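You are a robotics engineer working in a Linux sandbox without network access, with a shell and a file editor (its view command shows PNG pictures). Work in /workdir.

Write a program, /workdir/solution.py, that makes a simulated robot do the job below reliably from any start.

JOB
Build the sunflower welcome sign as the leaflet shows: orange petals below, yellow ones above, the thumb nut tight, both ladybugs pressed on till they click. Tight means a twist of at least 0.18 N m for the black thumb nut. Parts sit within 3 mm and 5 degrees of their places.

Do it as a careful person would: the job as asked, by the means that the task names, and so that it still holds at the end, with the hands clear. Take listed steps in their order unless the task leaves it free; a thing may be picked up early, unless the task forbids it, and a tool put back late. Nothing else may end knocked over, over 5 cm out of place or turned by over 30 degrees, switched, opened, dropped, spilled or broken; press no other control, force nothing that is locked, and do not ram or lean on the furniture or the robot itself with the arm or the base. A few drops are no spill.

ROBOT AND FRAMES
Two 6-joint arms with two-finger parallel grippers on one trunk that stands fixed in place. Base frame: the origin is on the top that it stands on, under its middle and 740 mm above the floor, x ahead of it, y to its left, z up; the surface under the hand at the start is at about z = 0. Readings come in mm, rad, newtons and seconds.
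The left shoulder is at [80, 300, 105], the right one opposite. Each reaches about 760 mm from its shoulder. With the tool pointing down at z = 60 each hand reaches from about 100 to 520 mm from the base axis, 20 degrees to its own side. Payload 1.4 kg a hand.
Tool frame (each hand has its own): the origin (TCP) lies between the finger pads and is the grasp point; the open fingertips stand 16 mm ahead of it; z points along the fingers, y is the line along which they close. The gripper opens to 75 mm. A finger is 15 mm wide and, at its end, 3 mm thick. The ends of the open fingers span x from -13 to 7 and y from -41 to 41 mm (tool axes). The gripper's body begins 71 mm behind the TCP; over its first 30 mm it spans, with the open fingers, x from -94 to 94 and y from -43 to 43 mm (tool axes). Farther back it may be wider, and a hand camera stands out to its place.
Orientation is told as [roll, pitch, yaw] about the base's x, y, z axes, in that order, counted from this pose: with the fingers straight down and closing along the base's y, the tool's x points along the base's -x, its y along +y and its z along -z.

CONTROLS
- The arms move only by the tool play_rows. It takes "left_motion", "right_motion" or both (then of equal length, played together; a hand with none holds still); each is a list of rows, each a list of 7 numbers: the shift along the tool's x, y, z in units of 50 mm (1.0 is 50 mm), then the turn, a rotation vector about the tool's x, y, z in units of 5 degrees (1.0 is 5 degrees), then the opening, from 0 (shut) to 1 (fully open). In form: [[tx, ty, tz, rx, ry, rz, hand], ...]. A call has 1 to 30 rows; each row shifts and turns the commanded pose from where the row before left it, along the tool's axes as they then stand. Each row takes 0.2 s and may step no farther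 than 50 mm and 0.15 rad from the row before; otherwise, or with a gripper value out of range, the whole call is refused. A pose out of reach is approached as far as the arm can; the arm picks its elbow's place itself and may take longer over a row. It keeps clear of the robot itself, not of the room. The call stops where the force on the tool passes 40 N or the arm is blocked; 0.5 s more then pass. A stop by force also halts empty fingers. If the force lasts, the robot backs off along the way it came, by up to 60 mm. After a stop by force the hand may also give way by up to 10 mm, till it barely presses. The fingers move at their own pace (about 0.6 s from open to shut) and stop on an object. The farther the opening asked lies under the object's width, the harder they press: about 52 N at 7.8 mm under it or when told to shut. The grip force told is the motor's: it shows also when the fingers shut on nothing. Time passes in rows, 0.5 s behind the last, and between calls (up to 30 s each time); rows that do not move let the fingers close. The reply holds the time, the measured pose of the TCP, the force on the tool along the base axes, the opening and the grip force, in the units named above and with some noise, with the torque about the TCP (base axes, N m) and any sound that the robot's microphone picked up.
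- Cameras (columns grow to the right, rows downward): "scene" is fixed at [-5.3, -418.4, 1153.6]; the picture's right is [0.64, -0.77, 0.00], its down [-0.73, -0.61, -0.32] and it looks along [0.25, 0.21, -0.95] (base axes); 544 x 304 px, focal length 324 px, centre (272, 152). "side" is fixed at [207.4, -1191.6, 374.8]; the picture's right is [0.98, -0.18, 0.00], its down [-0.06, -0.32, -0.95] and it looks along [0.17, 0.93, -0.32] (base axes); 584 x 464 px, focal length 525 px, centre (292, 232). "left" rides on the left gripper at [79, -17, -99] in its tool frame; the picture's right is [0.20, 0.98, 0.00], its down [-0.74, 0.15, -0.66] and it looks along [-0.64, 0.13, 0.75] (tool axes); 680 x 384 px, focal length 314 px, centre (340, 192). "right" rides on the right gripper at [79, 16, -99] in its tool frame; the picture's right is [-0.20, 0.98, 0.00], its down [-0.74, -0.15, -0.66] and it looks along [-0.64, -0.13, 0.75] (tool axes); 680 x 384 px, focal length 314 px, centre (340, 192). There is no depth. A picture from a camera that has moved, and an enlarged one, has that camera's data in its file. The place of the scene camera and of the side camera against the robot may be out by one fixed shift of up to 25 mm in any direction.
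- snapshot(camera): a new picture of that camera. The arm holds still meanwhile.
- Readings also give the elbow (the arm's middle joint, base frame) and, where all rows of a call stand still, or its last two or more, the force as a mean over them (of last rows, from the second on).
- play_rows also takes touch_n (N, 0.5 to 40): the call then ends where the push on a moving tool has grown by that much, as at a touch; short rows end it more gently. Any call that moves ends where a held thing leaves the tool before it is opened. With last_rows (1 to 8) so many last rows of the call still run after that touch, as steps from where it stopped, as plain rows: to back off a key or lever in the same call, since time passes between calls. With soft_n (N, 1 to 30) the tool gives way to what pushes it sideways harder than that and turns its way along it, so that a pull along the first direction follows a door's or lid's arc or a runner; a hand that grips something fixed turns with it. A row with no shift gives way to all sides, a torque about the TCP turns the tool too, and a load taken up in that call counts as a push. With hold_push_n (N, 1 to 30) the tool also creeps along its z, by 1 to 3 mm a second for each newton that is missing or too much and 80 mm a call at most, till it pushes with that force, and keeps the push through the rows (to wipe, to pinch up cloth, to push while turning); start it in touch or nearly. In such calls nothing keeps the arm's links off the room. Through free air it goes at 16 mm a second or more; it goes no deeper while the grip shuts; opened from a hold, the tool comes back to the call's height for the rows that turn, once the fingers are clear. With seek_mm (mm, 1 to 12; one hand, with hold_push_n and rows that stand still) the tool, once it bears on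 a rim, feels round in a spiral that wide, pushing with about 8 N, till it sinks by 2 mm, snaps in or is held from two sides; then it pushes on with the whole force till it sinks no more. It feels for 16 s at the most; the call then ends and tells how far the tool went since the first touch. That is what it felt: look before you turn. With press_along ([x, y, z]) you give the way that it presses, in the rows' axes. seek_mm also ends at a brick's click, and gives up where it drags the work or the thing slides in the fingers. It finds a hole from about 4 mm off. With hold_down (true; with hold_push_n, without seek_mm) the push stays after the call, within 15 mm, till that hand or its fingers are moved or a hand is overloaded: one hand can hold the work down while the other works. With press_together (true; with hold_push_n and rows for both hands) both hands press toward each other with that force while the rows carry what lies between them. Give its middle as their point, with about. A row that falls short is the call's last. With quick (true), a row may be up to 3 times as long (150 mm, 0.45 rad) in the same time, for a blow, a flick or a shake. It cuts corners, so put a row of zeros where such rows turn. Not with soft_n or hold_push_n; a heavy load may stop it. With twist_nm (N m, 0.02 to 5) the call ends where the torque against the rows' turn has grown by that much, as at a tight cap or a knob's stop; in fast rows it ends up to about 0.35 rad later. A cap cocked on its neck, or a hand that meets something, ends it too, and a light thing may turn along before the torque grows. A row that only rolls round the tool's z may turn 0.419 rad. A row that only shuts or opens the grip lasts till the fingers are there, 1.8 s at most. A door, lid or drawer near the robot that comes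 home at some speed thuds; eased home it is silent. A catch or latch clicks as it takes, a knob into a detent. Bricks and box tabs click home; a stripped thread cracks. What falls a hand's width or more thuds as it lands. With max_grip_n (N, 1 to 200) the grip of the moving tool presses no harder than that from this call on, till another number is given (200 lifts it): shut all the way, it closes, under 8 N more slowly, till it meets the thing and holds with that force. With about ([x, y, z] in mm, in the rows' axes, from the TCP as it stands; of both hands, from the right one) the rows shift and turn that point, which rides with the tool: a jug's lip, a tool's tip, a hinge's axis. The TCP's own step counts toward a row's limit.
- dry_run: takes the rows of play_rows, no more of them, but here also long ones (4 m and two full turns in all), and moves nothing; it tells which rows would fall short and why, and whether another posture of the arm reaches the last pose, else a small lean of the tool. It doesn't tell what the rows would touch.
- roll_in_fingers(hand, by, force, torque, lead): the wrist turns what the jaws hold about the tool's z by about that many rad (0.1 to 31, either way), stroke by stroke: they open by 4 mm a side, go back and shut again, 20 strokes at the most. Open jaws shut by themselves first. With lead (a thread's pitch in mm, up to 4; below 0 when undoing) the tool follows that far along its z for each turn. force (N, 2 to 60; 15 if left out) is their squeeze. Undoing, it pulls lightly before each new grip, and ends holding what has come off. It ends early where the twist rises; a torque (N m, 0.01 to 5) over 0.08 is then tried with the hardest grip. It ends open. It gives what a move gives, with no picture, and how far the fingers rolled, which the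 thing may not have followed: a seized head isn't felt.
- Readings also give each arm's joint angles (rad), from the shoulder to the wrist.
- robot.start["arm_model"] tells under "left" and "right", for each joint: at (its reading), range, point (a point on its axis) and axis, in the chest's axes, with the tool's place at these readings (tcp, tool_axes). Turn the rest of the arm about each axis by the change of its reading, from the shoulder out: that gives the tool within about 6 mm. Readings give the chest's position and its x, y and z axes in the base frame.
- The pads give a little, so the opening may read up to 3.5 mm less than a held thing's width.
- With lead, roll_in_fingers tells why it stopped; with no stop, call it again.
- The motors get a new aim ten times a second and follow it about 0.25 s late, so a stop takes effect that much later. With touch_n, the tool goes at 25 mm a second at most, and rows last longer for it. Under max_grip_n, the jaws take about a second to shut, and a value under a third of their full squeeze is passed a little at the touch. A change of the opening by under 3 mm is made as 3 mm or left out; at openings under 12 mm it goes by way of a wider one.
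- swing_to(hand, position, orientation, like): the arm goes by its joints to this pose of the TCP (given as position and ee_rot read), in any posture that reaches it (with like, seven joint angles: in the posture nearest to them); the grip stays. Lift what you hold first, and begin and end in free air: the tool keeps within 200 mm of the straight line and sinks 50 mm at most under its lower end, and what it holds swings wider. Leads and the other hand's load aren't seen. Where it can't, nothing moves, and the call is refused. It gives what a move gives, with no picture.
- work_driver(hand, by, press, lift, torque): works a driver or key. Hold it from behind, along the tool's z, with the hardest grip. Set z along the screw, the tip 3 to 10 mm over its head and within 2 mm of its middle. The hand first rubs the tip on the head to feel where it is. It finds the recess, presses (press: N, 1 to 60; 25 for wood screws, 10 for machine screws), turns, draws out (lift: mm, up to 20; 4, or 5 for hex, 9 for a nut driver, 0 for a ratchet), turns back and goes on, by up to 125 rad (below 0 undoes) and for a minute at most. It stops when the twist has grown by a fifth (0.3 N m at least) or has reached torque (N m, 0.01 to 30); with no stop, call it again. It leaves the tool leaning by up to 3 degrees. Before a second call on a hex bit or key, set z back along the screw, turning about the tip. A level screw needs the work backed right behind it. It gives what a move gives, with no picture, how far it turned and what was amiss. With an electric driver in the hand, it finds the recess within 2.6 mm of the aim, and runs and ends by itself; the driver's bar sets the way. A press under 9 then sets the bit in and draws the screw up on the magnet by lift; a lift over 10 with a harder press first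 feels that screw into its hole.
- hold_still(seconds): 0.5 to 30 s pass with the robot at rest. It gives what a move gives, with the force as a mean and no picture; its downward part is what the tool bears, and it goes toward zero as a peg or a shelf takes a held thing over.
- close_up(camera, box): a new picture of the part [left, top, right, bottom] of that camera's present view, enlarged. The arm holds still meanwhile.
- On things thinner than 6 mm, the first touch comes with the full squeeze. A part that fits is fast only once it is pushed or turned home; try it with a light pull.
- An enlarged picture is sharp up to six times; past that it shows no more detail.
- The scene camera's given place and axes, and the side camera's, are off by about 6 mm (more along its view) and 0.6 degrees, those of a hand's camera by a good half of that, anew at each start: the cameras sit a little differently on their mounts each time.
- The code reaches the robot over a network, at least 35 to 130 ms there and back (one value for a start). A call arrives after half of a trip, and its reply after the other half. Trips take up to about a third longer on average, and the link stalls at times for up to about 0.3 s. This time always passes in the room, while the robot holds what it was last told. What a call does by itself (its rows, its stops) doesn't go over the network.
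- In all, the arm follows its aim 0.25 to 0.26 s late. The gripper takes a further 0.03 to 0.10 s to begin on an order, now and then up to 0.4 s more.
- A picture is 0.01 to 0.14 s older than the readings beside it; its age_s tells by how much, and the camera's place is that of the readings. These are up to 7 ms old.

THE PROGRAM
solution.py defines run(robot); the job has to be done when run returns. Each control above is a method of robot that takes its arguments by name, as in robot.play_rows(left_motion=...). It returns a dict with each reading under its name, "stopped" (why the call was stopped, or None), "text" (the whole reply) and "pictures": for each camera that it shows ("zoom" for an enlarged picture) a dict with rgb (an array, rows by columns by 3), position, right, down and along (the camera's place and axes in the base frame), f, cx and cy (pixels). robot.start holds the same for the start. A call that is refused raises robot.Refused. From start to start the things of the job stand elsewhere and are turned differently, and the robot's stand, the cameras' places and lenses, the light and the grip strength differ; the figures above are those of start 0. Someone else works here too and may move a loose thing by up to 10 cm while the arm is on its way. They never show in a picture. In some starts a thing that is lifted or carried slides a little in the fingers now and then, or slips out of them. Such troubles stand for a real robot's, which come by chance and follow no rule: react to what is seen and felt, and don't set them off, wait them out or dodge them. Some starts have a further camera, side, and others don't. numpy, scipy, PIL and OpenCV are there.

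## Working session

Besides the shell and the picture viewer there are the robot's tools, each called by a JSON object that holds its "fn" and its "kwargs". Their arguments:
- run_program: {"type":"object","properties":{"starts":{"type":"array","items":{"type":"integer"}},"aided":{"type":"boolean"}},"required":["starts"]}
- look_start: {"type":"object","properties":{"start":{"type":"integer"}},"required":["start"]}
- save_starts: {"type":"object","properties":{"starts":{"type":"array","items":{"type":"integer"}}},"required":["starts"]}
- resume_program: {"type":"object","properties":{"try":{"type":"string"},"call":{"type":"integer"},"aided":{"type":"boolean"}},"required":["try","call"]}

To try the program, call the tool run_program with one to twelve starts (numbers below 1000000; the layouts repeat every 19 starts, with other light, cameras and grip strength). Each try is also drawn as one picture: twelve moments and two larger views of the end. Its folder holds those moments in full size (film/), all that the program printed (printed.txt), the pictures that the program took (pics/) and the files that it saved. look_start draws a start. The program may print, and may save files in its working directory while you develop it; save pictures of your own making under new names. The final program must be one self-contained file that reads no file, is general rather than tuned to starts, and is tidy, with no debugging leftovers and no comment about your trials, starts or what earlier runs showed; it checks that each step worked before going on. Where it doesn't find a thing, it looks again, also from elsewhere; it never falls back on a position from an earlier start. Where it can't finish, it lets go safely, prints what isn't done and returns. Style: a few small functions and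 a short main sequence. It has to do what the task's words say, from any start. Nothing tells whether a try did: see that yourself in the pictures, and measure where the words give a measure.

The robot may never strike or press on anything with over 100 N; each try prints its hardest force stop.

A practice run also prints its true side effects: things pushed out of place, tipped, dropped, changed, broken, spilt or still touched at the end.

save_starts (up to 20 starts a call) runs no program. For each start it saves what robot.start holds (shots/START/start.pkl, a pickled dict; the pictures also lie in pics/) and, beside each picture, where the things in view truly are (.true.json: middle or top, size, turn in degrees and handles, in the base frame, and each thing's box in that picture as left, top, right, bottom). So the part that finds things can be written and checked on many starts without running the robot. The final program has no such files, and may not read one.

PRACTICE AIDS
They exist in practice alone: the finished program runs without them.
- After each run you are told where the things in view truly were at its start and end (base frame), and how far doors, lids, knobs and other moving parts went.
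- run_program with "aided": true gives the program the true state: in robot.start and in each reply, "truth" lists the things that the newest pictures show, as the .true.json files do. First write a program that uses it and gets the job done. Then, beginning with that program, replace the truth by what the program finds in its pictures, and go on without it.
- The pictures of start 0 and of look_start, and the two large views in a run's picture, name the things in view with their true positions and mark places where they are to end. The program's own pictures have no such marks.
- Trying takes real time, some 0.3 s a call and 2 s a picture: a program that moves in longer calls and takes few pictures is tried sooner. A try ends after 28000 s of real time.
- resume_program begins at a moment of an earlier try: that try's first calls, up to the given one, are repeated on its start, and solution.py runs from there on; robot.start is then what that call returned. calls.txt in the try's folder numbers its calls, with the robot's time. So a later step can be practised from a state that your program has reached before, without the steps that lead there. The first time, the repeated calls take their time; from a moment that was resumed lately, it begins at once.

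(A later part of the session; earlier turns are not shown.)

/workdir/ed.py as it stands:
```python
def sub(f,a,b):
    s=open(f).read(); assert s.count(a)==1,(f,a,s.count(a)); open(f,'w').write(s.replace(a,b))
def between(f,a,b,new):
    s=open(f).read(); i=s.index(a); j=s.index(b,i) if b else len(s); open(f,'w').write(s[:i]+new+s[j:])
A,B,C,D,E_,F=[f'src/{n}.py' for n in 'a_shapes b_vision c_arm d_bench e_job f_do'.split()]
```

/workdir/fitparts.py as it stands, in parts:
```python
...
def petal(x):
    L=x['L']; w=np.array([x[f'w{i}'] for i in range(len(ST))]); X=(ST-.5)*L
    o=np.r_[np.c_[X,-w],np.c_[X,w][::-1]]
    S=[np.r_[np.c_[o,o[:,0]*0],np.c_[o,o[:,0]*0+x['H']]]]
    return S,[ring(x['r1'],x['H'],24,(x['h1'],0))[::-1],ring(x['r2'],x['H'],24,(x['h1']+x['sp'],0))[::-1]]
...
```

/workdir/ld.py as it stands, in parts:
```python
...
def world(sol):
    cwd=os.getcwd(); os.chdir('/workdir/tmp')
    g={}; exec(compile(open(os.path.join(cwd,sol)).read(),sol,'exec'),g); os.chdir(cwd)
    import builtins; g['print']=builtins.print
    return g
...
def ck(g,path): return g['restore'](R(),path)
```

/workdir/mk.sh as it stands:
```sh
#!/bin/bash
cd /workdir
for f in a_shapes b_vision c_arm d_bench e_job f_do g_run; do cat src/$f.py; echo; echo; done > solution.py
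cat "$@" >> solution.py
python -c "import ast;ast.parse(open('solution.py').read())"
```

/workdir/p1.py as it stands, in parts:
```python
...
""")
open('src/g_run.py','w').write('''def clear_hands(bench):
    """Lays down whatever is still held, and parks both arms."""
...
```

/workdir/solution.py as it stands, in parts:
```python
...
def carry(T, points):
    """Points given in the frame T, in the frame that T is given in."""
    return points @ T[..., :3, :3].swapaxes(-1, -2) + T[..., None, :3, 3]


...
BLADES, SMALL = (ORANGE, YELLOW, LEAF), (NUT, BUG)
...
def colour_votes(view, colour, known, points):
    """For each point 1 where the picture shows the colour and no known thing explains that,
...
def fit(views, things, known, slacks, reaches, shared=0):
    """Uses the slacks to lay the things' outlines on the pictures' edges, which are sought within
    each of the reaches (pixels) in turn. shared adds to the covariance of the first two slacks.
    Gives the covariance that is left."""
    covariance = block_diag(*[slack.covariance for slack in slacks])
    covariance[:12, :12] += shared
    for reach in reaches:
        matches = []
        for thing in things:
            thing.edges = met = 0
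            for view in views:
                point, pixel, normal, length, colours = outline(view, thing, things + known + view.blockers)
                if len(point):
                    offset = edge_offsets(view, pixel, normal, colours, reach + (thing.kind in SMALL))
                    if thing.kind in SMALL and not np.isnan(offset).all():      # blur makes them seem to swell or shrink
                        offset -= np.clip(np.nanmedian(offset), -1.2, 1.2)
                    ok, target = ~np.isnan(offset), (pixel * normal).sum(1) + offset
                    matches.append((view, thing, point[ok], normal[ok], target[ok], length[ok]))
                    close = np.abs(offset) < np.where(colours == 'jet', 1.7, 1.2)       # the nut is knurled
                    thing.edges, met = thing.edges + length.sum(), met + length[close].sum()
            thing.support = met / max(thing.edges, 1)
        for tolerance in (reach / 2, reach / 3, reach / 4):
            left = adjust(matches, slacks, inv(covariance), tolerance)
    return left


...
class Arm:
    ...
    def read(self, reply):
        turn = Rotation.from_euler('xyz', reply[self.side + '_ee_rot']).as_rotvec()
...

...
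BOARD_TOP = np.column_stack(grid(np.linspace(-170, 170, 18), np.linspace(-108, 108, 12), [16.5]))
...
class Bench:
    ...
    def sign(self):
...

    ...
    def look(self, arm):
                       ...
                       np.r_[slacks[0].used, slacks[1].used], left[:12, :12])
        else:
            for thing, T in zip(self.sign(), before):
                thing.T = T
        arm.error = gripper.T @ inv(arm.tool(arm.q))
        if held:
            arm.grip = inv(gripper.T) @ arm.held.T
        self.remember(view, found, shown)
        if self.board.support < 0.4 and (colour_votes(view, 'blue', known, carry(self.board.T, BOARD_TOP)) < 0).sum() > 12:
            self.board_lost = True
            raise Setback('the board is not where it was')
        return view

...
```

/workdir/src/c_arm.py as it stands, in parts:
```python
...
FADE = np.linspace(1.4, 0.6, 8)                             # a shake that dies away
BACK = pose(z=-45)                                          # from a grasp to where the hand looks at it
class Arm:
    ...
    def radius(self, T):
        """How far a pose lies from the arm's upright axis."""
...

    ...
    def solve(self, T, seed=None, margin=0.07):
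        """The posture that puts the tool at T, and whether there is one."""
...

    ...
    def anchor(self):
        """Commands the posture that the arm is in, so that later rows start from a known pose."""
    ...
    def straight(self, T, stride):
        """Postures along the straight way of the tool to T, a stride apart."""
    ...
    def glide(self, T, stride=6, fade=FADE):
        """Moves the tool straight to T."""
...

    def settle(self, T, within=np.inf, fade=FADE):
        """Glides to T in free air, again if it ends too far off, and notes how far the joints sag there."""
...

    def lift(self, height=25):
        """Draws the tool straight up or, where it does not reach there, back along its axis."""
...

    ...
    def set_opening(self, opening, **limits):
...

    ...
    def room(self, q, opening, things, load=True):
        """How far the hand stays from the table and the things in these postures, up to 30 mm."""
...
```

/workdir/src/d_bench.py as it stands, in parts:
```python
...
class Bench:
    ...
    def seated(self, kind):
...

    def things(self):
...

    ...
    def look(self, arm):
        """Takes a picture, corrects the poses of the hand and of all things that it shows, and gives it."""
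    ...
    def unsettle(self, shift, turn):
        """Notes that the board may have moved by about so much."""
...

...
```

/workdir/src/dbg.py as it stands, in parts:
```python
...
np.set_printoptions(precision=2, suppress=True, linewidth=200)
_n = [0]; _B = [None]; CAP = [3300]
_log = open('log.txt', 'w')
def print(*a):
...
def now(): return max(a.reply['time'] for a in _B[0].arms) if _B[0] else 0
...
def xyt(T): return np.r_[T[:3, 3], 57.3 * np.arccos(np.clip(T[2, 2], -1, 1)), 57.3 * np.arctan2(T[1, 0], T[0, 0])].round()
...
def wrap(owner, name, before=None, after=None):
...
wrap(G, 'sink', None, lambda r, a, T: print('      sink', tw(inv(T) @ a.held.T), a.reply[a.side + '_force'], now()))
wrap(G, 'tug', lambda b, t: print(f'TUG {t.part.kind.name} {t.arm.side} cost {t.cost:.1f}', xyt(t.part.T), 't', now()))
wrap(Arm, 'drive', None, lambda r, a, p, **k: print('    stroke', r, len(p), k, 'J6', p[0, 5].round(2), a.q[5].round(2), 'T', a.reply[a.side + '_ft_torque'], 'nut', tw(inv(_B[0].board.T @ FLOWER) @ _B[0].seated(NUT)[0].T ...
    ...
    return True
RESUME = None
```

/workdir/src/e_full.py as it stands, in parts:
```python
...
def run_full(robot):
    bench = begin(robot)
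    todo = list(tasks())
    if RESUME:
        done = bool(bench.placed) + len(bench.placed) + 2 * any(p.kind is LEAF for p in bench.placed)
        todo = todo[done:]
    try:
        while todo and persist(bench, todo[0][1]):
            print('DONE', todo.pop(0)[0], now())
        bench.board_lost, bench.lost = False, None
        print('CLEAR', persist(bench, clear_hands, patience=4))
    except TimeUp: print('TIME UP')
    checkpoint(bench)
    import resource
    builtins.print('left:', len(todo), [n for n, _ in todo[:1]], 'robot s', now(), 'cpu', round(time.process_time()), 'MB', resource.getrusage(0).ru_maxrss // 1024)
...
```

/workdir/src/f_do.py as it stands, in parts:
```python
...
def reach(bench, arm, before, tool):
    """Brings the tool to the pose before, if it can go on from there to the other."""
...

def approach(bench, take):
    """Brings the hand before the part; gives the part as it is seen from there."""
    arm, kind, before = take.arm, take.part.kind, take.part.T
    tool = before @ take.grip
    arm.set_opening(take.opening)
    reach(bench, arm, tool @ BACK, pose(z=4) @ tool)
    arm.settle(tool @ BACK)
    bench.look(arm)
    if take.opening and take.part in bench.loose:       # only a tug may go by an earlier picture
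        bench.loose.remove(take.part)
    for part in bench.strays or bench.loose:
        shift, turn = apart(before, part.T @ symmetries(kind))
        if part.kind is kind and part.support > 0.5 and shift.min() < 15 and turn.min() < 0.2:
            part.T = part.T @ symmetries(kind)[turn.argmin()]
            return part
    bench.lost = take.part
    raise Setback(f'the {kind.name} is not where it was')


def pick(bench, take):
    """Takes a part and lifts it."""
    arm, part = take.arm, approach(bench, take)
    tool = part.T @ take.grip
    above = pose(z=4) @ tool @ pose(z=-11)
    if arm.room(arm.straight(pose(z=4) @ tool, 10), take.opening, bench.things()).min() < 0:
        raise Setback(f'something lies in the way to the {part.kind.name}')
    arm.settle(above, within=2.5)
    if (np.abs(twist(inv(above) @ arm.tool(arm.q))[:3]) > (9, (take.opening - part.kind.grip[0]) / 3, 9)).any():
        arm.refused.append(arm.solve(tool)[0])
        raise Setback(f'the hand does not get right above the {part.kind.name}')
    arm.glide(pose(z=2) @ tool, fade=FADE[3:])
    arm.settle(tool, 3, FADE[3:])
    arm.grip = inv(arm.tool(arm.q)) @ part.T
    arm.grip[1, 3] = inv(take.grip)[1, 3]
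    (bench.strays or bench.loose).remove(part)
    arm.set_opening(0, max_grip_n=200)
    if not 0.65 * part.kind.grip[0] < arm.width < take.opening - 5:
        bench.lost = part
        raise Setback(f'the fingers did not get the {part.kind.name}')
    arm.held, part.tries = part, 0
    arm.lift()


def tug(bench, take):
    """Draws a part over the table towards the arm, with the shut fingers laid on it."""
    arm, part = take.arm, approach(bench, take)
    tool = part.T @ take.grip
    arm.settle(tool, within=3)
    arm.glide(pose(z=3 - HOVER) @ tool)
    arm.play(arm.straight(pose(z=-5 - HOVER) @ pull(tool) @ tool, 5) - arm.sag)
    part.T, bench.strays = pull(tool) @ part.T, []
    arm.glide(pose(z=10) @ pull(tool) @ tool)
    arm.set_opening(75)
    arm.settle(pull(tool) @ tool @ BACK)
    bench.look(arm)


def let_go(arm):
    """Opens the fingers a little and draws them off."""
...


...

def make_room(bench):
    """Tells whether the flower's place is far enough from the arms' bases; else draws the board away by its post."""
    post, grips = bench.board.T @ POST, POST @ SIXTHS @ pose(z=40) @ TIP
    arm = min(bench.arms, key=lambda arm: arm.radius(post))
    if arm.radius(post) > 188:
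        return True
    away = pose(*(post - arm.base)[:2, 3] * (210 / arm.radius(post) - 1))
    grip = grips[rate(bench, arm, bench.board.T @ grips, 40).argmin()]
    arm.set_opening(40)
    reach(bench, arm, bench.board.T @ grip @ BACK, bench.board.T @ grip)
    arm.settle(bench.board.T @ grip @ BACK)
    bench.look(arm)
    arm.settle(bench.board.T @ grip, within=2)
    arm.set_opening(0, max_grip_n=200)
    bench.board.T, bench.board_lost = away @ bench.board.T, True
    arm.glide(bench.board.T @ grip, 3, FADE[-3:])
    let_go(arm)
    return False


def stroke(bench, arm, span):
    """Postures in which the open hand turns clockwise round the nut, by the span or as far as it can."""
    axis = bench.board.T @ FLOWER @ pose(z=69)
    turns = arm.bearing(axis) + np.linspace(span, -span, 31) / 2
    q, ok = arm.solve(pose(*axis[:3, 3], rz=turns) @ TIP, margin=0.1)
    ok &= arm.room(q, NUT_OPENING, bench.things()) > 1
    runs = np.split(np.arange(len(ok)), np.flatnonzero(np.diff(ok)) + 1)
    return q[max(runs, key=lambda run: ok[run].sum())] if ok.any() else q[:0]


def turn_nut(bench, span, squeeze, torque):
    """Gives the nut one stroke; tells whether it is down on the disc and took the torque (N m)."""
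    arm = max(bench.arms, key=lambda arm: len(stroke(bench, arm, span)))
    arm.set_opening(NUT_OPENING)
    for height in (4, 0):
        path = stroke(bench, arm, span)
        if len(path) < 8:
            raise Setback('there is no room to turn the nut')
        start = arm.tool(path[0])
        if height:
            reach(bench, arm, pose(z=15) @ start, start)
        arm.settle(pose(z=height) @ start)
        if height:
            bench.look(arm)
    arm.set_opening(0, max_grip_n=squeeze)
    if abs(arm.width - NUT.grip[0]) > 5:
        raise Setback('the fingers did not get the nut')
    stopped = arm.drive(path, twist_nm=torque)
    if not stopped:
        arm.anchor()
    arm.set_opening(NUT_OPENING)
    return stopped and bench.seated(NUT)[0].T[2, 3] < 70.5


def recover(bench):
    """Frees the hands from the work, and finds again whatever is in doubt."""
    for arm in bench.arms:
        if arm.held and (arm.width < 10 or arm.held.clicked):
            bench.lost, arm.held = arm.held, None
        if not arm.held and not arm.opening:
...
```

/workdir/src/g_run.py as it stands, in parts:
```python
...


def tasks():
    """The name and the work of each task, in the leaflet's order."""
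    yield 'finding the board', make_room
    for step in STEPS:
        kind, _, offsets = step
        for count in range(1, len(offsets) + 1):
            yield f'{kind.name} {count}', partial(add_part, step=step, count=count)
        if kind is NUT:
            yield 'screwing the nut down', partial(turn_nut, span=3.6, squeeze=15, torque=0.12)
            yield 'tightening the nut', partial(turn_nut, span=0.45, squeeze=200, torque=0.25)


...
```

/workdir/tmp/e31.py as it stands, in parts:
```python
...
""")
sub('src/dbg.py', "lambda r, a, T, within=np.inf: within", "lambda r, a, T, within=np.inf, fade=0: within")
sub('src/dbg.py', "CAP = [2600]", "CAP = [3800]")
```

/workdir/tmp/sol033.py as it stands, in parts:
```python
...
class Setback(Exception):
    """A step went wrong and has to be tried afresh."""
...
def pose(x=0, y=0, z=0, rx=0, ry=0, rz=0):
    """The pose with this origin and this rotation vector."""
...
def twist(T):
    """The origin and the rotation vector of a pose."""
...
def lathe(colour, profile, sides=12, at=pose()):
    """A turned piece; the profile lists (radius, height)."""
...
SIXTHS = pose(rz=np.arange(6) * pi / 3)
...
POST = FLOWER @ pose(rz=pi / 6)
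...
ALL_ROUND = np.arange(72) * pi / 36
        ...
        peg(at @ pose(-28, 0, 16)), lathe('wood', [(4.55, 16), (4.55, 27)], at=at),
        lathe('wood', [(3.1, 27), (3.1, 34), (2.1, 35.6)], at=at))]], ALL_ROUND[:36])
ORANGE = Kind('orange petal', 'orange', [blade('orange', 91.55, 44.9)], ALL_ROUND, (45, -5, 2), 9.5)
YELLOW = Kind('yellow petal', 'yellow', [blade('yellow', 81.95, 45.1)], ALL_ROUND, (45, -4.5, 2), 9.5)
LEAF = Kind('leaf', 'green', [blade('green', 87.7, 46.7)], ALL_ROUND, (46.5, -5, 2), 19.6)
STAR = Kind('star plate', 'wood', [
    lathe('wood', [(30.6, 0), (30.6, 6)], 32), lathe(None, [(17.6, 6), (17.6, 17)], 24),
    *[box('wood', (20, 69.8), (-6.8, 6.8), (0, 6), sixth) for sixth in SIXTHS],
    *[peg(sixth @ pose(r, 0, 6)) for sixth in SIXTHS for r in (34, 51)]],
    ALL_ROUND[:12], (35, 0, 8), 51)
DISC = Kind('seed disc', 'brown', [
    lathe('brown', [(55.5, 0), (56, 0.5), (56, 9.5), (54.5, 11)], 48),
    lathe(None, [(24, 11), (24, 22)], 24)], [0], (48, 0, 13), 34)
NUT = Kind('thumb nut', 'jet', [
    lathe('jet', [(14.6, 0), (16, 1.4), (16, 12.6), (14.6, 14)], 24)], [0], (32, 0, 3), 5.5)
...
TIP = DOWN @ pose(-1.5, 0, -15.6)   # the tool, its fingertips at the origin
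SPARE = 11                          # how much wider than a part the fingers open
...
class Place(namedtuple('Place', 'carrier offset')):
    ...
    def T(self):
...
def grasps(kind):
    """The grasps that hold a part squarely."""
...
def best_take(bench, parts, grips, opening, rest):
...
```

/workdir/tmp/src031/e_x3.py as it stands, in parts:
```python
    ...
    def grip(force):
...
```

```bash
cd /workdir; sed -n 1,12p src/d_bench.py; tail -8 src/c_arm.py; cp -r src src_033; cat > e34.py <<'EOF'
from ed import *
between(F, 'def pick(bench, take):', 'def tug(bench, take):', '''def straddle(bench, take):
    """Brings the open fingers down on both sides of the part."""
    arm, kind, tool = take.arm, take.part.kind, take.part.T @ take.grip
    above = pose(z=4) @ tool @ pose(z=-11)
    if arm.room(arm.straight(pose(z=4) @ tool, 10), take.opening, bench.things()).min() < 0:
        raise Setback(f'something lies in the way to the {kind.name}')
    arm.settle(above, within=2.5)
    if (np.abs(twist(inv(above) @ arm.tool(arm.q))[:3]) > (9, (take.opening - kind.grip[0]) / 3, 9)).any():
        arm.refused.append(arm.solve(tool)[0])
        raise Setback(f'the hand does not get right above the {kind.name}')
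    arm.glide(pose(z=2) @ tool, fade=FADE[3:])
    arm.settle(tool, 3, FADE[3:])


def pick(bench, take):
    """Takes a part and lifts it."""
    arm, part = take.arm, approach(bench, take)
    straddle(bench, take._replace(part=part))
    arm.grip = inv(arm.tool(arm.q)) @ part.T
    arm.grip[1, 3] = inv(take.grip)[1, 3]
    (bench.strays or bench.loose).remove(part)
    arm.set_opening(0, max_grip_n=200)
    if not 0.65 * part.kind.grip[0] < arm.width < take.opening - 5:
        bench.lost = part
        raise Setback(f'the fingers did not get the {part.kind.name}')
    arm.held, part.tries = part, 0
    arm.lift()


''')
between(F, 'def approach(bench, take):', '    if take.opening and take.part in bench.loose', '''def face(bench, take):
    """Brings the hand before the part, and looks at it."""
    arm, tool = take.arm, take.part.T @ take.grip
    arm.set_opening(take.opening)
    reach(bench, arm, tool @ BACK, pose(z=4) @ tool)
    arm.settle(tool @ BACK)
    bench.look(arm)


def approach(bench, take):
    """Faces a part that is not on the sign yet; gives it as it is seen from there."""
    kind, before = take.part.kind, take.part.T
    face(bench, take)
''')
between(F, 'def make_room(bench):', 'def stroke(bench, arm, span):', '''def shove(bench, take, motion, things):
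    """Grips a piece of the sign and gives it a small motion, which the things share."""
    if take.cost == np.inf:
        raise Setback(f'there is no room to grip the {take.part.kind.name}')
    face(bench, take)
    straddle(bench, take)
    take.arm.set_opening(0, max_grip_n=200)
    bench.unsettle(2, 0.01)
    for thing in things:
        thing.T = motion @ thing.T
    take.arm.glide(take.part.T @ take.grip, 3, FADE[-3:])
    take.arm.anchor()
    let_go(take.arm)


def make_room(bench):
    """Tells whether the flower's place is far enough from the arms' bases; else draws the board away by its post."""
    post = bench.board.T @ POST
    near = min(bench.arms, key=lambda arm: arm.radius(post))
    if near.radius(post) > 203 - 3 * bench.setbacks:
        return True
    costs = {arm: 0 if arm is near else 10 for arm in bench.arms}
    take, bench.board_lost = best_take(bench, [bench.board], POST @ SIXTHS @ pose(z=40) @ TIP, 40, costs), True
    shove(bench, take, pose(*(post - near.base)[:2, 3] * (232 / near.radius(post) - 1)), [bench.board])
    return False


def true_star(bench):
    """Checks that the star plate, which has play, stands square on the post; else turns it by a petal.
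    The aim allows for the nut, which drags it along a little."""
    star = bench.seated(STAR)[0]
    turn = 0.008 + min(twist(inv(star.T) @ bench.board.T @ POST @ SIXTHS)[:, 5], key=abs)
    if abs(turn) < 0.022 + 0.006 * bench.setbacks:
        return True
    take = best_take(bench, star.riders, grasps(YELLOW), YELLOW.grip[0] + SPARE, dict.fromkeys(bench.arms, 0))
    shove(bench, take, star.T @ pose(rz=turn) @ inv(star.T), [star] + star.riders)
    bench.look(take.arm)
    raise Setback('the star plate stood askew')


''')
sub(F, '''    """Gives the nut one stroke; tells whether it is down on the disc and took the torque (N m)."""''', '''    """Gives the nut one stroke; tells whether it took the torque (N m)."""''')
sub(F, '''    return stopped and bench.seated(NUT)[0].T[2, 3] < 70.5
''', '''    return stopped


def screw_down(bench):
    """Gives the nut a long, light stroke and, if it resists that, some hard ones; tells whether it is down and tight."""
    return turn_nut(bench, span=3.6, squeeze=15, torque=0.12) and any(
        turn_nut(bench, span=0.45, squeeze=200, torque=0.25) and bench.seated(NUT)[0].T[2, 3] < 68.5 for _ in range(4))
''')
sub('src/g_run.py', '''        if kind is NUT:
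            yield 'screwing the nut down', partial(turn_nut, span=3.6, squeeze=15, torque=0.12)
            yield 'tightening the nut', partial(turn_nut, span=0.45, squeeze=200, torque=0.25)
''', '''        if kind is YELLOW:
            yield 'truing the star plate', true_star
        if kind is NUT:
            yield 'tightening the nut', screw_down
''')
sub(A, "lathe('wood', [(3.1, 27), (3.1, 34), (2.1, 35.6)], at=at))]], ALL_ROUND[:36])", "lathe('wood', [(3.1, 27), (3.1, 34), (2.1, 35.6)], at=at))]], ALL_ROUND[:36], (16, -56, 40))")
sub('src/e_full.py', "done = bool(bench.placed) + len(bench.placed) + 2 * any(p.kind is LEAF for p in bench.placed)", "done = bool(bench.placed) + len(bench.placed) + any(p.kind is LEAF for p in bench.placed) + any(p.kind is DISC for p in bench.placed)")
sub('src/dbg.py', "wrap(G, 'tug',", """def _star(b):
    s = b.seated(STAR)
    return s and round(57.3 * min(twist(inv(b.board.T @ POST @ SIXTHS) @ s[0].T)[:, 5], key=abs), 1)
wrap(G, 'true_star', lambda b: print('  STAR', _star(b), now()))
wrap(G, 'shove', lambda b, t, M, th: print(f'SHOVE {t.part.kind.name} {t.arm.side} cost {t.cost:.1f}', xyt(t.part.T), 'grip', xyt(t.grip @ inv(TIP)), 'to', xyt(M @ t.part.T), now()),
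     lambda r, b, t, M, th: print('    shoved', t.arm.width, now()))
wrap(G, 'tug',""")
EOF
PYTHONPATH=. python e34.py && ./mk.sh src/dbg.py src/e_full.py; cat ds.py; ls -la --time-style=full-iso runs/032_start52 | head; ls -la --time-style=full-iso runs/031_start52 | head -5; tail -3 runs/032_start52/calls.txt
```

```text
# ---------------------------------------------------------------- what is on the table

SEATED = (0.3, 0.3, 0.15, 0.003, 0.003, 0.015)      # spreads: a part on its pegs,
SCREWED = (0.01, 0.01, 1, 1e-4, 1e-4, 1e-4)         # the nut along its thread,
DOUBTFUL = (3, 3, 3, 0.08, 0.08, 0.1)               # a part that may have missed them,
RESTING = (0.4, 0.4, 0.03, 2e-4, 2e-4, 0.002)       # the board since the last picture,
CALIBRATED = (1, 1, 1, 0.003, 0.003, 0.003)         # a hand against its calibration,
BIAS = np.array([0.025] * 6 + [1] * 3 + [0.005] * 3 + [0.015] * 2)     # an arm that is not calibrated yet
SPOTS = CELLS[5::10, 5::10].reshape(-1, 3)
BOARD_TOP = np.column_stack(grid(np.linspace(-170, 170, 18), np.linspace(-108, 108, 12), [16.5]))
TABLE = Thing(None, pose())

    def room(self, q, opening, things, load=True):
        """How far the hand stays from the table and the things in these postures, up to 30 mm."""
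        rooms = []
        for some in np.array_split(q.reshape(-1, 6), q.size // 1500 + 1):
            centres, radii = self.spheres(some, opening, load)
            gaps = clearance(centres, things + [self.neighbour], radii + 30)
            rooms.append((np.minimum(gaps, centres[..., 2]) - radii).min(-1))
        return np.concatenate(rooms).reshape(q.shape[:-1])
from ld import *
import glob, json, cv2
def pictures(run):
    """(call number, side, picture) of all hand pictures"""
    calls=[l.split() for l in open(run+'/calls.txt')]
    snaps=[int(c[0]) for c in calls if c[3]=='snapshot']
    pics=[f for f in glob.glob(run+'/pics/*.json') if f.endswith(('right.json','left.json','scene.json','side.json')) and '/000_' not in f]
    pics.sort(key=lambda f:int(os.path.basename(f).split('_')[0]))
    assert len(pics)==len(snaps),(len(pics),len(snaps))
    for c,f in zip(snaps,pics):
        if f.endswith(('right.json','left.json')): yield c,int(f.endswith('left.json')),f
def load(f):
    p=json.load(open(f)); p['rgb']=cv2.imread(f[:-4]+'png')[...,::-1].copy(); return p
def cks(run): return sorted(int(s.split('ck')[-1][:-4]) for s in glob.glob(run+'/ck*.pkl'))
class Fake:
    def __init__(s,p,side): s.p,s.side=p,side
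    def snapshot(s,camera): return {'pictures':{camera:s.p}}
def lasts(g,run):
    """bench at each checkpoint, with the arm and the picture taken right before it"""
    P={c:(a,f) for c,a,f in pictures(run)}
    for c in cks(run):
        if c in P:
            b=ck(g,f'{run}/ck{c}.pkl'); arm=b.arms[P[c][0]]
            if arm.held: continue
            arm.robot=Fake(load(P[c][1]),arm.side)
            yield c,b,arm
def firsts(g,run):
    """bench at each checkpoint, with the arm set for the first hand picture after it"""
    P=list(pictures(run)); C=cks(run)
    for c,nxt in zip(C,C[1:]+[10**6]):
        k=[p for p in P if c<p[0]<=nxt]
        if not k: continue
        b=ck(g,f'{run}/ck{c}.pkl')
        if any(a.held for a in b.arms): continue
        p=load(k[0][2]); arm=b.arms[k[0][1]]; arm.robot=Fake(p,arm.side); arm.width=56
        arm.q=arm.solve(g['nominal_camera'](p)@np.linalg.inv(arm.mount))[0]
        yield c,b,arm
total 1228
drwxr-xr-x   4 agent agent    4096 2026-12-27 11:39:41.039038445 +0000 .
drwxr-xr-x 118 agent agent    4096 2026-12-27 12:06:15.534966838 +0000 ..
-rw-r--r--   1 agent agent   10922 1970-01-01 00:00:00.000000000 +0000 calls.txt
drwxr-xr-x   2 agent agent    4096 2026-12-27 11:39:41.023038446 +0000 film
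-rw-r--r--   1 agent agent 1089028 1970-01-01 00:00:00.000000000 +0000 film.png
-rw-r--r--   1 agent agent       0 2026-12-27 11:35:06.003050796 +0000 log.txt
drwxr-xr-x   2 agent agent    4096 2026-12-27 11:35:05.274906818 +0000 pics
-rw-r--r--   1 agent agent     767 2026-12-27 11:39:28.351039015 +0000 printed.txt
-rw-r--r--   1 agent agent   38968 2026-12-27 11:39:28.351039015 +0000 probe.pkl
total 63860
drwxr-xr-x   4 agent agent    4096 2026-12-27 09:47:06.459341785 +0000 .
drwxr-xr-x 118 agent agent    4096 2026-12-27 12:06:15.534966838 +0000 ..
-rw-r--r--   1 agent agent   16181 1970-01-01 00:00:00.000000000 +0000 calls.txt
-rw-r--r--   1 agent agent  716050 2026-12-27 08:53:02.794467194 +0000 ck109.pkl
580 83.8 s dry_run
581 83.9 s dry_run
582 84.0 s dry_run
```

```bash
cd /workdir; cat ld.py; grep -n "DONE yellow petal 6" -A2 runs/033_start60/log.txt; grep -n "DONE" runs/033_start60/log.txt | tail -12; cat > t50.py <<'EOF'
import sys, time; from ds import *
g=world('solution.py')
rec=[]
def shove(b,t,M,th):
    print('   ',t.part.kind.name,t.arm.side,f'cost {t.cost:.1f}',g['xyt'](t.part.T),'grip',g['xyt'](t.grip@np.linalg.inv(g['TIP'])),'to',g['xyt'](M@t.part.T)); raise g['Setback']('x')
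g['shove']=shove
for run in sorted(glob.glob('runs/031_*')+glob.glob('runs/033_*')):
    seen=set()
    for c in cks(run):
        b=ck(g,f'{run}/ck{c}.pkl')
        if b.board and not b.placed and 'b' not in seen:
            seen.add('b')
            try: g['make_room'](b)
            except g['Setback']: print(run,'board moved')
        if len(b.placed)==13:
            print(run,c,g['_star'](b))
            b.setbacks=0
            s=b.seated(g['STAR'])[0]; M=s.T@g['pose'](rz=0.05)@np.linalg.inv(s.T)
            for t in [s]+s.riders: t.T=M@t.T
            try: g['true_star'](b)
            except g['Setback']: pass
            break
EOF
OMP_NUM_THREADS=1 timeout 500 python t50.py
```

```text
import runpy, types, os, pickle, numpy as np
def world(sol):
    cwd=os.getcwd(); os.chdir('/workdir/tmp')
    g={}; exec(compile(open(os.path.join(cwd,sol)).read(),sol,'exec'),g); os.chdir(cwd)
    import builtins; g['print']=builtins.print
    return g
class R: start={}
def ck(g,path): return g['restore'](R(),path)
261:DONE yellow petal 6 1291.0
262-== checkpoint 522
263-seed disc right cost 1.6 [ 215. -393.    0.    0.   -0.] r 181 grip [ -1.   0.  14.   9. -30.] open 59 t 1291.0
191:DONE yellow petal 3 900.9
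214:DONE yellow petal 4 1031.8
238:DONE yellow petal 5 1163.7
261:DONE yellow petal 6 1291.0
278:DONE seed disc 1 1373.3
295:DONE thumb nut 1 1451.6
330:DONE screwing the nut down 1826.6
338:DONE tightening the nut 1874.8
354:DONE leaf 1 1938.1
377:DONE leaf 2 2026.4
394:DONE ladybug 1 2090.4
425:DONE ladybug 2 2270.5
runs/031_start39 593 1.6
  STAR 4.5 1452.9
    yellow petal right cost 0.2 [ 301. -309.   33.    0.  -57.] grip [-4.  0.  2.  0.  0.] to [ 297. -311.   33.    0.  -61.]
runs/031_start42 579 0.1
  STAR 3.0 1409.5
    yellow petal right cost 0.2 [ 269. -201.   33.    0.  124.] grip [-4.  0.  2.  0.  0.] to [ 272. -199.   33.    0.  121.]
runs/031_start45 620 3.3
  STAR 6.2 1564.5
    yellow petal right cost 0.3 [ 260. -166.   33.    0. -175.] grip [ -4.   0.   2.   0. 180.] to [ 259. -160.   33.    0.  180.]
runs/031_start46 592 0.3
  STAR 3.1 1518.2
    yellow petal right cost 0.2 [ 273. -330.   33.    0. -115.] grip [ -4.   0.   2.   0. 180.] to [ 271. -329.   33.    0. -118.]
runs/031_start49 516 -1.2
  STAR 1.6 1274.7
runs/031_start50 564 0.0
  STAR 2.9 1394.7
    yellow petal right cost 0.2 [ 242. -166.   33.    0.  121.] grip [ -4.   0.   2.   0. 180.] to [ 244. -164.   33.    0.  118.]
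runs/031_start51 561 2.3
  STAR 5.2 1399.1
    yellow petal right cost 0.2 [ 227. -180.   33.    0. -175.] grip [ -4.   0.   2.   0. 180.] to [ 227. -174.   33.    0. -180.]
    board right cost 1.4 [ 232. -331.    0.    0.  -90.] grip [-56.   0.  40.   0.  90.] to [ 290. -323.    0.    0.  -90.]
runs/031_start52 board moved
runs/031_start53 658 -1.4
  STAR 1.5 1545.7
runs/031_start54 521 -0.7
  STAR 2.2 1264.7
    yellow petal right cost 0.2 [ 282. -327.   33.    0. -117.] grip [-4.  0.  2.  0.  0.] to [ 280. -326.   33.    0. -118.]
runs/031_start55 465 -5.1
  STAR -2.2 1098.5
    yellow petal right cost 0.2 [ 189. -141.   33.    0. -148.] grip [ -4.   0.   2.   0. 180.] to [ 190. -143.   33.    0. -145.]
runs/031_start56 556 0.9
  STAR 3.7 1375.5
    yellow petal right cost 0.3 [ 337. -278.   33.    0.  153.] grip [ -4.   0.   2.   0. 180.] to [ 338. -275.   33.    0.  150.]
    board right cost 0.5 [ 306. -266.    0.    0.    2.] grip [-56.   0.  40.   0.  30.] to [ 345. -259.    0.    0.    2.]
runs/033_start57 board moved
runs/033_start57 590 0.2
  STAR 3.0 1434.8
    yellow petal right cost 0.2 [ 245. -201.   33.    0.   94.] grip [ -4.   0.   2.   0. 180.] to [ 248. -201.   33.    0.   92.]
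runs/033_start58 612 1.0
  STAR 3.9 1549.0
    yellow petal right cost 0.2 [ 300. -309.   33.    0.  -56.] grip [-4.  0.  2.  0.  0.] to [ 296. -311.   33.    0.  -60.]
runs/033_start59 535 -0.3
  STAR 2.6 1310.2
    yellow petal right cost 0.2 [ 271. -268.   33.    0. -178.] grip [ -4.   0.   2.   0. 180.] to [ 271. -265.   33.    0.  179.]
runs/033_start60 522 5.4
  STAR 8.3 1291.0
    yellow petal right cost 0.3 [ 306. -128.   33.    0. -112.] grip [ -4.   0.   2.   0. 180.] to [ 298. -124.   33.    0. -120.]
runs/033_start62 556 0.5
  STAR 3.3 1365.3
    yellow petal right cost 0.2 [ 266. -327.   33.    0. -113.] grip [ -4.   0.   2.   0. 180.] to [ 263. -326.   33.    0. -116.]
runs/033_start63 640 1.0
  STAR 3.8 1502.0
    yellow petal right cost 0.2 [ 244. -214.   33.    0. -116.] grip [ -4.   0.   2.   0. 180.] to [ 241. -212.   33.    0. -120.]
runs/033_start66 639 -0.3
  STAR 2.5 1524.6
    yellow petal right cost 0.3 [ 263. -175.   33.    0. -175.] grip [ -4.   0.   2.   0. 180.] to [ 263. -172.   33.    0. -177.]
runs/033_start67 591 0.2
  STAR 3.1 1406.9
    yellow petal right cost 0.2 [ 258. -272.   33.    0. -179.] grip [ -4.   0.   2.   0. 180.] to [ 258. -269.   33.    0.  179.]
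runs/033_start68 542 -0.6
  STAR 2.3 1340.4
    yellow petal right cost 0.3 [ 260. -169.   33.    0. -118.] grip [ -4.   0.   2.   0. 180.] to [ 258. -168.   33.    0. -120.]
runs/033_start72 539 -2.4
  STAR 0.5 1278.6
runs/033_start74 480 1.7
  STAR 4.6 1138.4
    yellow petal right cost 0.2 [ 192. -147.   33.    0. -142.] grip [ -4.   0.   2.   0. 180.] to [ 189. -143.   33.    0. -146.]
```

```bash
cd /workdir; PYTHONPATH=. python - <<'EOF'
from ed import *
sub(F,'> 203 - 3 * bench.setbacks','> 202 - 3 * bench.setbacks')
sub(F,'(232 / near','(226 / near')
EOF
./mk.sh src/dbg.py src/e_full.py; sed -i "s#^RESUME = None#RESUME = '/workdir/runs/033_start60/ck522.pkl'#" solution.py; sed -i 's/^CAP = .*//; s/CAP = \[3300\]/CAP = [1480]/' solution.py; grep -n "RESUME =\|CAP =" solution.py; sed -n '520,524p' runs/033_start60/calls.txt
```

```text
1753:_n = [0]; _B = [None]; CAP = [1480]
1878:RESUME = '/workdir/runs/033_start60/ck522.pkl'
520 1286.4 s play_rows
521 1291.0 s play_rows
522 1291.1 s snapshot
523 1294.4 s play_rows
524 1295.2 s swing_to
```

{"fn": "resume_program", "kwargs": {"try": "033_start60", "call": 522}}

```text
start 60: the program ran to its end; ended at 1494 s after 88 calls; force stops 0; side effects: sign nut is still touched; picture: runs/034_start60/film.png
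truly, at the start (base frame, mm): blue sign board middle [330.0, -120.0, 39.0], turned -90.0 degrees; orange petal middle [380.0, 119.0, 6.0], turned -4.0 degrees; orange petal middle [111.0, -68.0, 6.0], turned 83.0 degrees; orange petal middle [529.0, -148.0, 6.0], turned -60.0 degrees; orange petal middle [361.0, 200.0, 6.0], turned 12.0 degrees; orange petal middle [615.0, 263.0, 6.0], turned 109.0 degrees; orange petal middle [497.0, 129.0, 6.0], turned 17.0 degrees; star plate middle [419.0, -410.0, 8.0], turned -118.0 degrees; yellow petal middle [81.0, 118.0, 6.0], turned 159.0 degrees; yellow petal middle [353.0, 305.0, 6.0], turned -117.0 degrees; yellow petal middle [215.0, 259.0, 6.0], turned -26.0 degrees; yellow petal middle [231.0, 370.0, 6.0], turned -152.0 degrees; yellow petal middle [330.0, 459.0, 6.0], turned -69.0 degrees; yellow petal middle [481.0, 298.0, 6.0], turned 106.0 degrees; brown seed disc middle [218.0, -390.0, 11.0], turned 2.0 degrees; green wooden leaf middle [102.0, -459.0, 6.0], turned 72.0 degrees
truly, at the end (base frame, mm): blue sign board middle [330.0, -120.0, 39.0], turned -90.0 degrees; orange petal middle [391.0, -99.0, 21.0], turned -30.0 degrees; orange petal middle [270.0, -29.0, 21.0], turned 150.0 degrees; orange petal middle [330.0, -134.0, 21.0], turned -91.0 degrees; orange petal middle [269.0, -99.0, 21.0], turned -150.0 degrees; orange petal middle [329.0, 6.0, 21.0], turned 91.0 degrees; orange petal middle [391.0, -29.0, 21.0], turned 30.0 degrees; star plate middle [330.0, -64.0, 35.0], turned -88.0 degrees; yellow petal middle [299.0, -121.0, 38.0], turned -121.0 degrees; yellow petal middle [295.0, -9.0, 38.0], turned 123.0 degrees; yellow petal middle [395.0, -62.0, 38.0], turned 2.0 degrees; yellow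 petal middle [364.0, -119.0, 38.0], turned -57.0 degrees; yellow petal middle [265.0, -66.0, 38.0], turned -179.0 degrees; yellow petal middle [361.0, -7.0, 38.0], turned 61.0 degrees; brown seed disc middle [330.0, -63.0, 55.0], turned -179.0 degrees; green wooden leaf middle [102.0, -459.0, 6.0], turned 72.0 degrees
left: 6 ['thumb nut 1'] robot s 1494.3 cpu 15 MB 217
```

```bash
cd /workdir; cat runs/034_start60/log.txt | cut -c1-220
```

```text
== checkpoint 522
  STAR 5.4 1291.0
SHOVE yellow petal right cost 0.3 [ 303. -127.   33.    0. -115.] grip [ -4.   0.   2.   0. 180.] to [ 298. -124.   33.    0. -120.] 1291.0
   fit1 [-0.3  0.2 -0.5 -0.  -0.1 -0. ] [ 0.1  0.1 -0.  -0.  -0.  -0. ] bo0.97/814 or0.98/120 or0.94/205 or0.96/176 or0.83/71 or0.95/60 or1.00/27 st0.12/46 ye0.52/93 ye0.90/338 ye0.97/177 ye0.98/274 ye0.90/386 ye0.77/115
    shoved 53.0 1324.6
   fit2 [-0.2 -0.1 -0.7  0.  -0.1 -0. ] [ 0.3 -0.3 -0.  -0.  -0.  -0. ] bo0.97/803 or0.98/130 or0.95/202 or0.94/140 or0.87/57 or0.98/58 or0.78/9 st0.32/36 ye0.83/123 ye0.89/362 ye0.96/179 ye0.97/271 ye0.90/383 ye0.81/128
Trying again: the star plate stood askew
== checkpoint 537
  STAR 3.9 1324.6
SHOVE yellow petal right cost 0.3 [ 301. -126.   33.    0. -119.] grip [ -4.   0.   2.   0. 180.] to [ 298. -124.   33.    0. -122.] 1324.6
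   fit3 [ 0.2 -0.1 -0.5  0.  -0.1  0. ] [-0.2  0.  -0.  -0.  -0.   0. ] bo0.97/808 or0.98/124 or0.98/200 or0.94/168 or0.87/60 or0.95/58 or0.90/20 st0.32/43 ye0.68/111 ye0.91/343 ye0.96/175 ye0.97/270 ye0.91/394 ye0.80/12
    shoved 53.0 1357.3
   fit4 [-0.1  0.   0.1  0.  -0.1 -0. ] [ 0.2  0.1  0.  -0.  -0.   0. ] bo0.96/792 or0.98/133 or0.98/203 or0.95/148 or0.93/55 or0.94/55 or1.00/14 st0.32/36 ye0.74/115 ye0.91/359 ye0.97/177 ye0.96/269 ye0.90/392 ye0.77/11
Trying again: the star plate stood askew
== checkpoint 552
  STAR 1.8 1357.3
DONE truing the star plate 1357.3
== checkpoint 552
seed disc right cost 1.7 [ 215. -393.    0.    0.   -0.] r 181 grip [ -1.   0.  14.   9. -30.] open 59 t 1357.3
   fit5 [-1.5  0.3  1.  -0.2 -0.3  0.2] [-0.9 -1.  -0.  -0.   0.  -0.1] bo0.97/321 se0.98/460 la0.95/91
    width 46.9 grip [  0.  -0.  14.   9. -30.]
== checkpoint 563
   fit6 [-0.4 -0.4 -0.4  0.1 -0.1  0. ] [-0.4  0.  -0.  -0.   0.  -0. ] bo0.92/340 se0.99/570 le0.81/182
  seat [330. -67.  44.   0. 179.] grip [ -0.   0.  14.   8. -30.] 0.99 t 1386.5
   fit7 [-0.6  0.2 -0.2 -0.1  0.1  0.1] [-0.   0.5 -0.  -0.   0.   0. ] bo0.88/681 or0.88/33 or1.00/91 or0.97/148 or1.00/24 ye1.00/97 ye1.00/15 ye0.94/186 ye1.00/51 se0.95/570
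   fit8 [-0.4  0.3 -0.2 -0.1  0.   0. ] [-0.   0.2 -0.  -0.   0.   0. ] bo0.89/723 or1.00/11 or0.89/38 or1.00/103 or0.96/154 or1.00/35 ye0.92/22 ye0.00/2 ye0.98/104 ye1.00/16 ye0.97/204 ye1.00/53 se0.97/570
   fit9 [-0.3  0.1 -0.1 -0.   0.   0. ] [ 0.   0.1 -0.  -0.   0.   0. ] bo0.89/731 or1.00/14 or1.00/38 or1.00/100 or0.98/158 or1.00/39 ye1.00/27 ye0.99/114 ye1.00/16 ye0.92/198 ye1.00/58 se0.97/570
    lined [ 0.5  0.1 36.6  0.1 -0.3 -0. ] 0.97 [-1.  5.  7. -0. -7. -3.]
      sink [0.1 0.5 0.4 0.1 0.2 0.1] [-0.7, -0.4, -0.4] 1428.1
    down True [0.1 0.5 0.4 0.1 0.2 0.1] [-0.7, -0.4, -0.4]
   fit10 [ 0.4  0.2 -0.2 -0.1  0.   0. ] [-0.  -0.1 -0.   0.   0.   0. ] bo0.91/706 or1.00/83 or0.86/30 or1.00/119 or0.96/158 or1.00/53 ye1.00/131 ye0.94/79 ye1.00/174 ye1.00/8 ye0.95/232 ye1.00/60 se0.94/469
    sits 1.5 [-0.6 -0.6  0.6  0.2 -0.4 -0. ] 0.94 468
DONE seed disc 1 1433.6
== checkpoint 582
thumb nut right cost 2.4 [ 356. -629.    0.    0.    0.] r 442 grip [-0. -1.  4.  9. 60.] open 43 t 1433.6
   fit11 [ 0.1 -0.1  0.1 -0.   0.1  0. ] [-0.   0.1  0.   0.  -0.   0. ] bo1.00/101 la0.83/123 th0.00/202
Trying again: the thumb nut is not where it was
== checkpoint 588
   fit12 [ 0.  -0.1  0.1 -0.   0.   0. ] [ 0. -0.  0.  0.  0. -0.] la0.98/90 th0.54/46 th0.62/44 th1.00/90
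   fit13 [ 0.1  0.  -0.1 -0.  -0.   0. ] [ 0. -0.  0.  0.  0. -0.] th0.65/56 th0.42/57 th1.00/112 la1.00/80 th0.33/79
   fit14 [ 0.   0.1  0.1 -0.   0.  -0. ] [-0. -0.  0.  0.  0.  0.] th0.48/95 th1.00/110 th0.44/64
  HUNT15 thumb nut [ 356. -629.    0.    0.    0.] -> [ 356. -629.    0.    0.   -0.] 0.0 329 1465.0
thumb nut right cost 2.4 [ 261. -656.    0.    0.    0.] r 409 grip [-1. -0.  4.  9. 30.] open 43 t 1465.0
   fit16 [ 0.1  0.1  0.2 -0.   0.  -0. ] [ 0.1  0.2  0.   0.  -0.   0. ] bo1.00/72 th0.88/202
    width 30.1 grip [-0. -0.  4.  9. 30.]
== checkpoint 610
TIME UP
== checkpoint 610
```

```bash
cd /workdir; PYTHONPATH=. python - <<'EOF'
from ed import *
between(F, 'def true_star(bench):', 'def stroke(bench, arm, span):', '''def true_star(bench):
    """Checks that the star plate, which has play, stands square on the post; else turns it by a petal."""
    star = bench.seated(STAR)[0]
    turn = min(twist(inv(star.T) @ bench.board.T @ POST @ SIXTHS)[:, 5], key=abs)
    turn += 0.008                       # the nut will drag it back a little
    if abs(turn) < 0.022 + 0.0005 * bench.setbacks ** 2:
        return True
    turn += 0.04 * np.sign(turn)        # the wrist gives way
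    take = best_take(bench, star.riders, grasps(YELLOW), YELLOW.grip[0] + SPARE, dict.fromkeys(bench.arms, 0))
    shove(bench, take, star.T @ pose(rz=turn) @ inv(star.T), [star] + star.riders)
    bench.look(take.arm)
    raise Setback('the star plate stood askew')


''')
EOF
./mk.sh /dev/null
python - <<'EOF'
import ast,re,collections
s=open('/workdir/solution.py').read(); t=ast.parse(s)
defs=set()
for n in ast.walk(t):
    if isinstance(n,(ast.FunctionDef,ast.ClassDef)): defs.add(n.name)
    if isinstance(n,(ast.Import,ast.ImportFrom)): defs|={a.asname or a.name for a in n.names}
for n in t.body:
    if isinstance(n,ast.Assign):
        for x in ast.walk(n.targets[0]):
            if isinstance(x,ast.Name): defs.add(x.id)
used=collections.Counter([n.id for n in ast.walk(t) if isinstance(n,ast.Name) and isinstance(n.ctx,ast.Load)]+[n.attr for n in ast.walk(t) if isinstance(n,ast.Attribute)])
print('unused',[d for d in defs if not used[d]])
import builtins
stored={n.id for n in ast.walk(t) if isinstance(n,ast.Name) and isinstance(n.ctx,ast.Store)}|{a.arg for n in ast.walk(t) if isinstance(n,ast.arguments) for a in n.args+([n.kwarg] if n.kwarg else [])+([n.vararg] if n.vararg else [])}|{n.name for n in ast.walk(t) if isinstance(n,ast.ExceptHandler)}
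print('undefined',{n.id for n in ast.walk(t) if isinstance(n,ast.Name) and n.id not in defs|stored and not hasattr(builtins,n.id)})
# per-function undefined locals
import symtable
def walk(tb):
    for c in tb.get_children():
        for y in c.get_symbols():
            if y.is_global() and y.get_name() not in defs and not hasattr(builtins,y.get_name()): print('global?',c.get_name(),y.get_name())
        walk(c)
walk(symtable.symtable(s,'s','exec'))
attrs_set={n.attr for n in ast.walk(t) if isinstance(n,ast.Attribute) and isinstance(n.ctx,ast.Store)}
attrs_get={n.attr for n in ast.walk(t) if isinstance(n,ast.Attribute) and isinstance(n.ctx,ast.Load)}
print('attrs never read',attrs_set-attrs_get)
print(len(s.splitlines()),max(map(len,s.splitlines())), [i+1 for i,l in enumerate(s.splitlines()) if len(l)>120])
EOF
tail -c 300 solution.py | cat -A | tail -5; sed -n '/^def face/,/^def tug/p;/^def shove/,/^def true_star/p' solution.py
```

```text
unused ['__init__']
undefined set()
attrs never read set()
1748 123 [574, 1012, 1675]
    if not persist(bench, clear_hands, patience=4):$
        left['clearing the hands'] = None$
    print('Not done: ' + ', '.join(left) if left else 'The sign is built.')$
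$
$
def face(bench, take):
    """Brings the hand before the part, and looks at it."""
    arm, tool = take.arm, take.part.T @ take.grip
    arm.set_opening(take.opening)
    reach(bench, arm, tool @ BACK, pose(z=4) @ tool)
    arm.settle(tool @ BACK)
    bench.look(arm)


def approach(bench, take):
    """Faces a part that is not on the sign yet; gives it as it is seen from there."""
    kind, before = take.part.kind, take.part.T
    face(bench, take)
    if take.opening and take.part in bench.loose:       # only a tug may go by an earlier picture
        bench.loose.remove(take.part)
    for part in bench.strays or bench.loose:
        shift, turn = apart(before, part.T @ symmetries(kind))
        if part.kind is kind and part.support > 0.5 and shift.min() < 15 and turn.min() < 0.2:
            part.T = part.T @ symmetries(kind)[turn.argmin()]
            return part
    bench.lost = take.part
    raise Setback(f'the {kind.name} is not where it was')


def straddle(bench, take):
    """Brings the open fingers down on both sides of the part."""
    arm, kind, tool = take.arm, take.part.kind, take.part.T @ take.grip
    above = pose(z=4) @ tool @ pose(z=-11)
    if arm.room(arm.straight(pose(z=4) @ tool, 10), take.opening, bench.things()).min() < 0:
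        raise Setback(f'something lies in the way to the {kind.name}')
    arm.settle(above, within=2.5)
    if (np.abs(twist(inv(above) @ arm.tool(arm.q))[:3]) > (9, (take.opening - kind.grip[0]) / 3, 9)).any():
        arm.refused.append(arm.solve(tool)[0])
        raise Setback(f'the hand does not get right above the {kind.name}')
    arm.glide(pose(z=2) @ tool, fade=FADE[3:])
    arm.settle(tool, 3, FADE[3:])


def pick(bench, take):
    """Takes a part and lifts it."""
    arm, part = take.arm, approach(bench, take)
    straddle(bench, take._replace(part=part))
    arm.grip = inv(arm.tool(arm.q)) @ part.T
    arm.grip[1, 3] = inv(take.grip)[1, 3]
    (bench.strays or bench.loose).remove(part)
    arm.set_opening(0, max_grip_n=200)
    if not 0.65 * part.kind.grip[0] < arm.width < take.opening - 5:
        bench.lost = part
        raise Setback(f'the fingers did not get the {part.kind.name}')
    arm.held, part.tries = part, 0
    arm.lift()


def tug(bench, take):
def shove(bench, take, motion, things):
    """Grips a piece of the sign and gives it a small motion, which the things share."""
    if take.cost == np.inf:
        raise Setback(f'there is no room to grip the {take.part.kind.name}')
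    face(bench, take)
    straddle(bench, take)
    take.arm.set_opening(0, max_grip_n=200)
    bench.unsettle(2, 0.01)
    for thing in things:
        thing.T = motion @ thing.T
    take.arm.glide(take.part.T @ take.grip, 3, FADE[-3:])
    take.arm.anchor()
    let_go(take.arm)


def make_room(bench):
    """Tells whether the flower's place is far enough from the arms' bases; else draws the board away by its post."""
    post = bench.board.T @ POST
    near = min(bench.arms, key=lambda arm: arm.radius(post))
    if near.radius(post) > 202 - 3 * bench.setbacks:
        return True
    costs = {arm: 0 if arm is near else 10 for arm in bench.arms}
    take, bench.board_lost = best_take(bench, [bench.board], POST @ SIXTHS @ pose(z=40) @ TIP, 40, costs), True
    shove(bench, take, pose(*(post - near.base)[:2, 3] * (226 / near.radius(post) - 1)), [bench.board])
    return False


def true_star(bench):
```

```bash
cd /workdir; PYTHONPATH=. python - <<'EOF'
from ed import *
sub(B, "if thing.kind in SMALL and not np.isnan(offset).all():      # blur makes them seem to swell or shrink", "if thing.kind in SMALL and not np.isnan(offset).all():      # blur swells or shrinks them")
sub(D, """        if self.board.support < 0.4 and (colour_votes(view, 'blue', known, carry(self.board.T, BOARD_TOP)) < 0).sum() > 12:
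""", """        if self.board.support < 0.4 and (
                colour_votes(view, 'blue', known, carry(self.board.T, BOARD_TOP)) < 0).sum() > 12:
""")
sub(F, "Gives the nut a long, light stroke and, if it resists that, some hard ones; tells whether it is down and tight.", "Gives the nut a long, light stroke and, if it resists, some hard ones; tells whether it is down and tight.")
EOF
cat > mk.sh <<'EOF'
#!/bin/bash
cd /workdir
{ for f in a_shapes b_vision c_arm d_bench e_job f_do; do cat src/$f.py; echo; echo; done; cat src/g_run.py; } > solution.py
cat "$@" >> solution.py
python -c "import ast;ast.parse(open('solution.py').read())"
EOF
./mk.sh /dev/null; awk 'length>120' solution.py; grep -n "^def stroke" -B4 solution.py | head; cp solution.py tmp/sol035.py; python -c "
import solution as s; print([n for n,_ in s.tasks()])"
```

```text
1637-    bench.look(take.arm)
1638-    raise Setback('the star plate stood askew')
1639-
1640-
1641:def stroke(bench, arm, span):
['finding the board', 'orange petal 1', 'orange petal 2', 'orange petal 3', 'orange petal 4', 'orange petal 5', 'orange petal 6', 'star plate 1', 'yellow petal 1', 'yellow petal 2', 'yellow petal 3', 'yellow petal 4', 'yellow petal 5', 'yellow petal 6', 'truing the star plate', 'seed disc 1', 'thumb nut 1', 'tightening the nut', 'leaf 1', 'leaf 2', 'ladybug 1', 'ladybug 2']
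```

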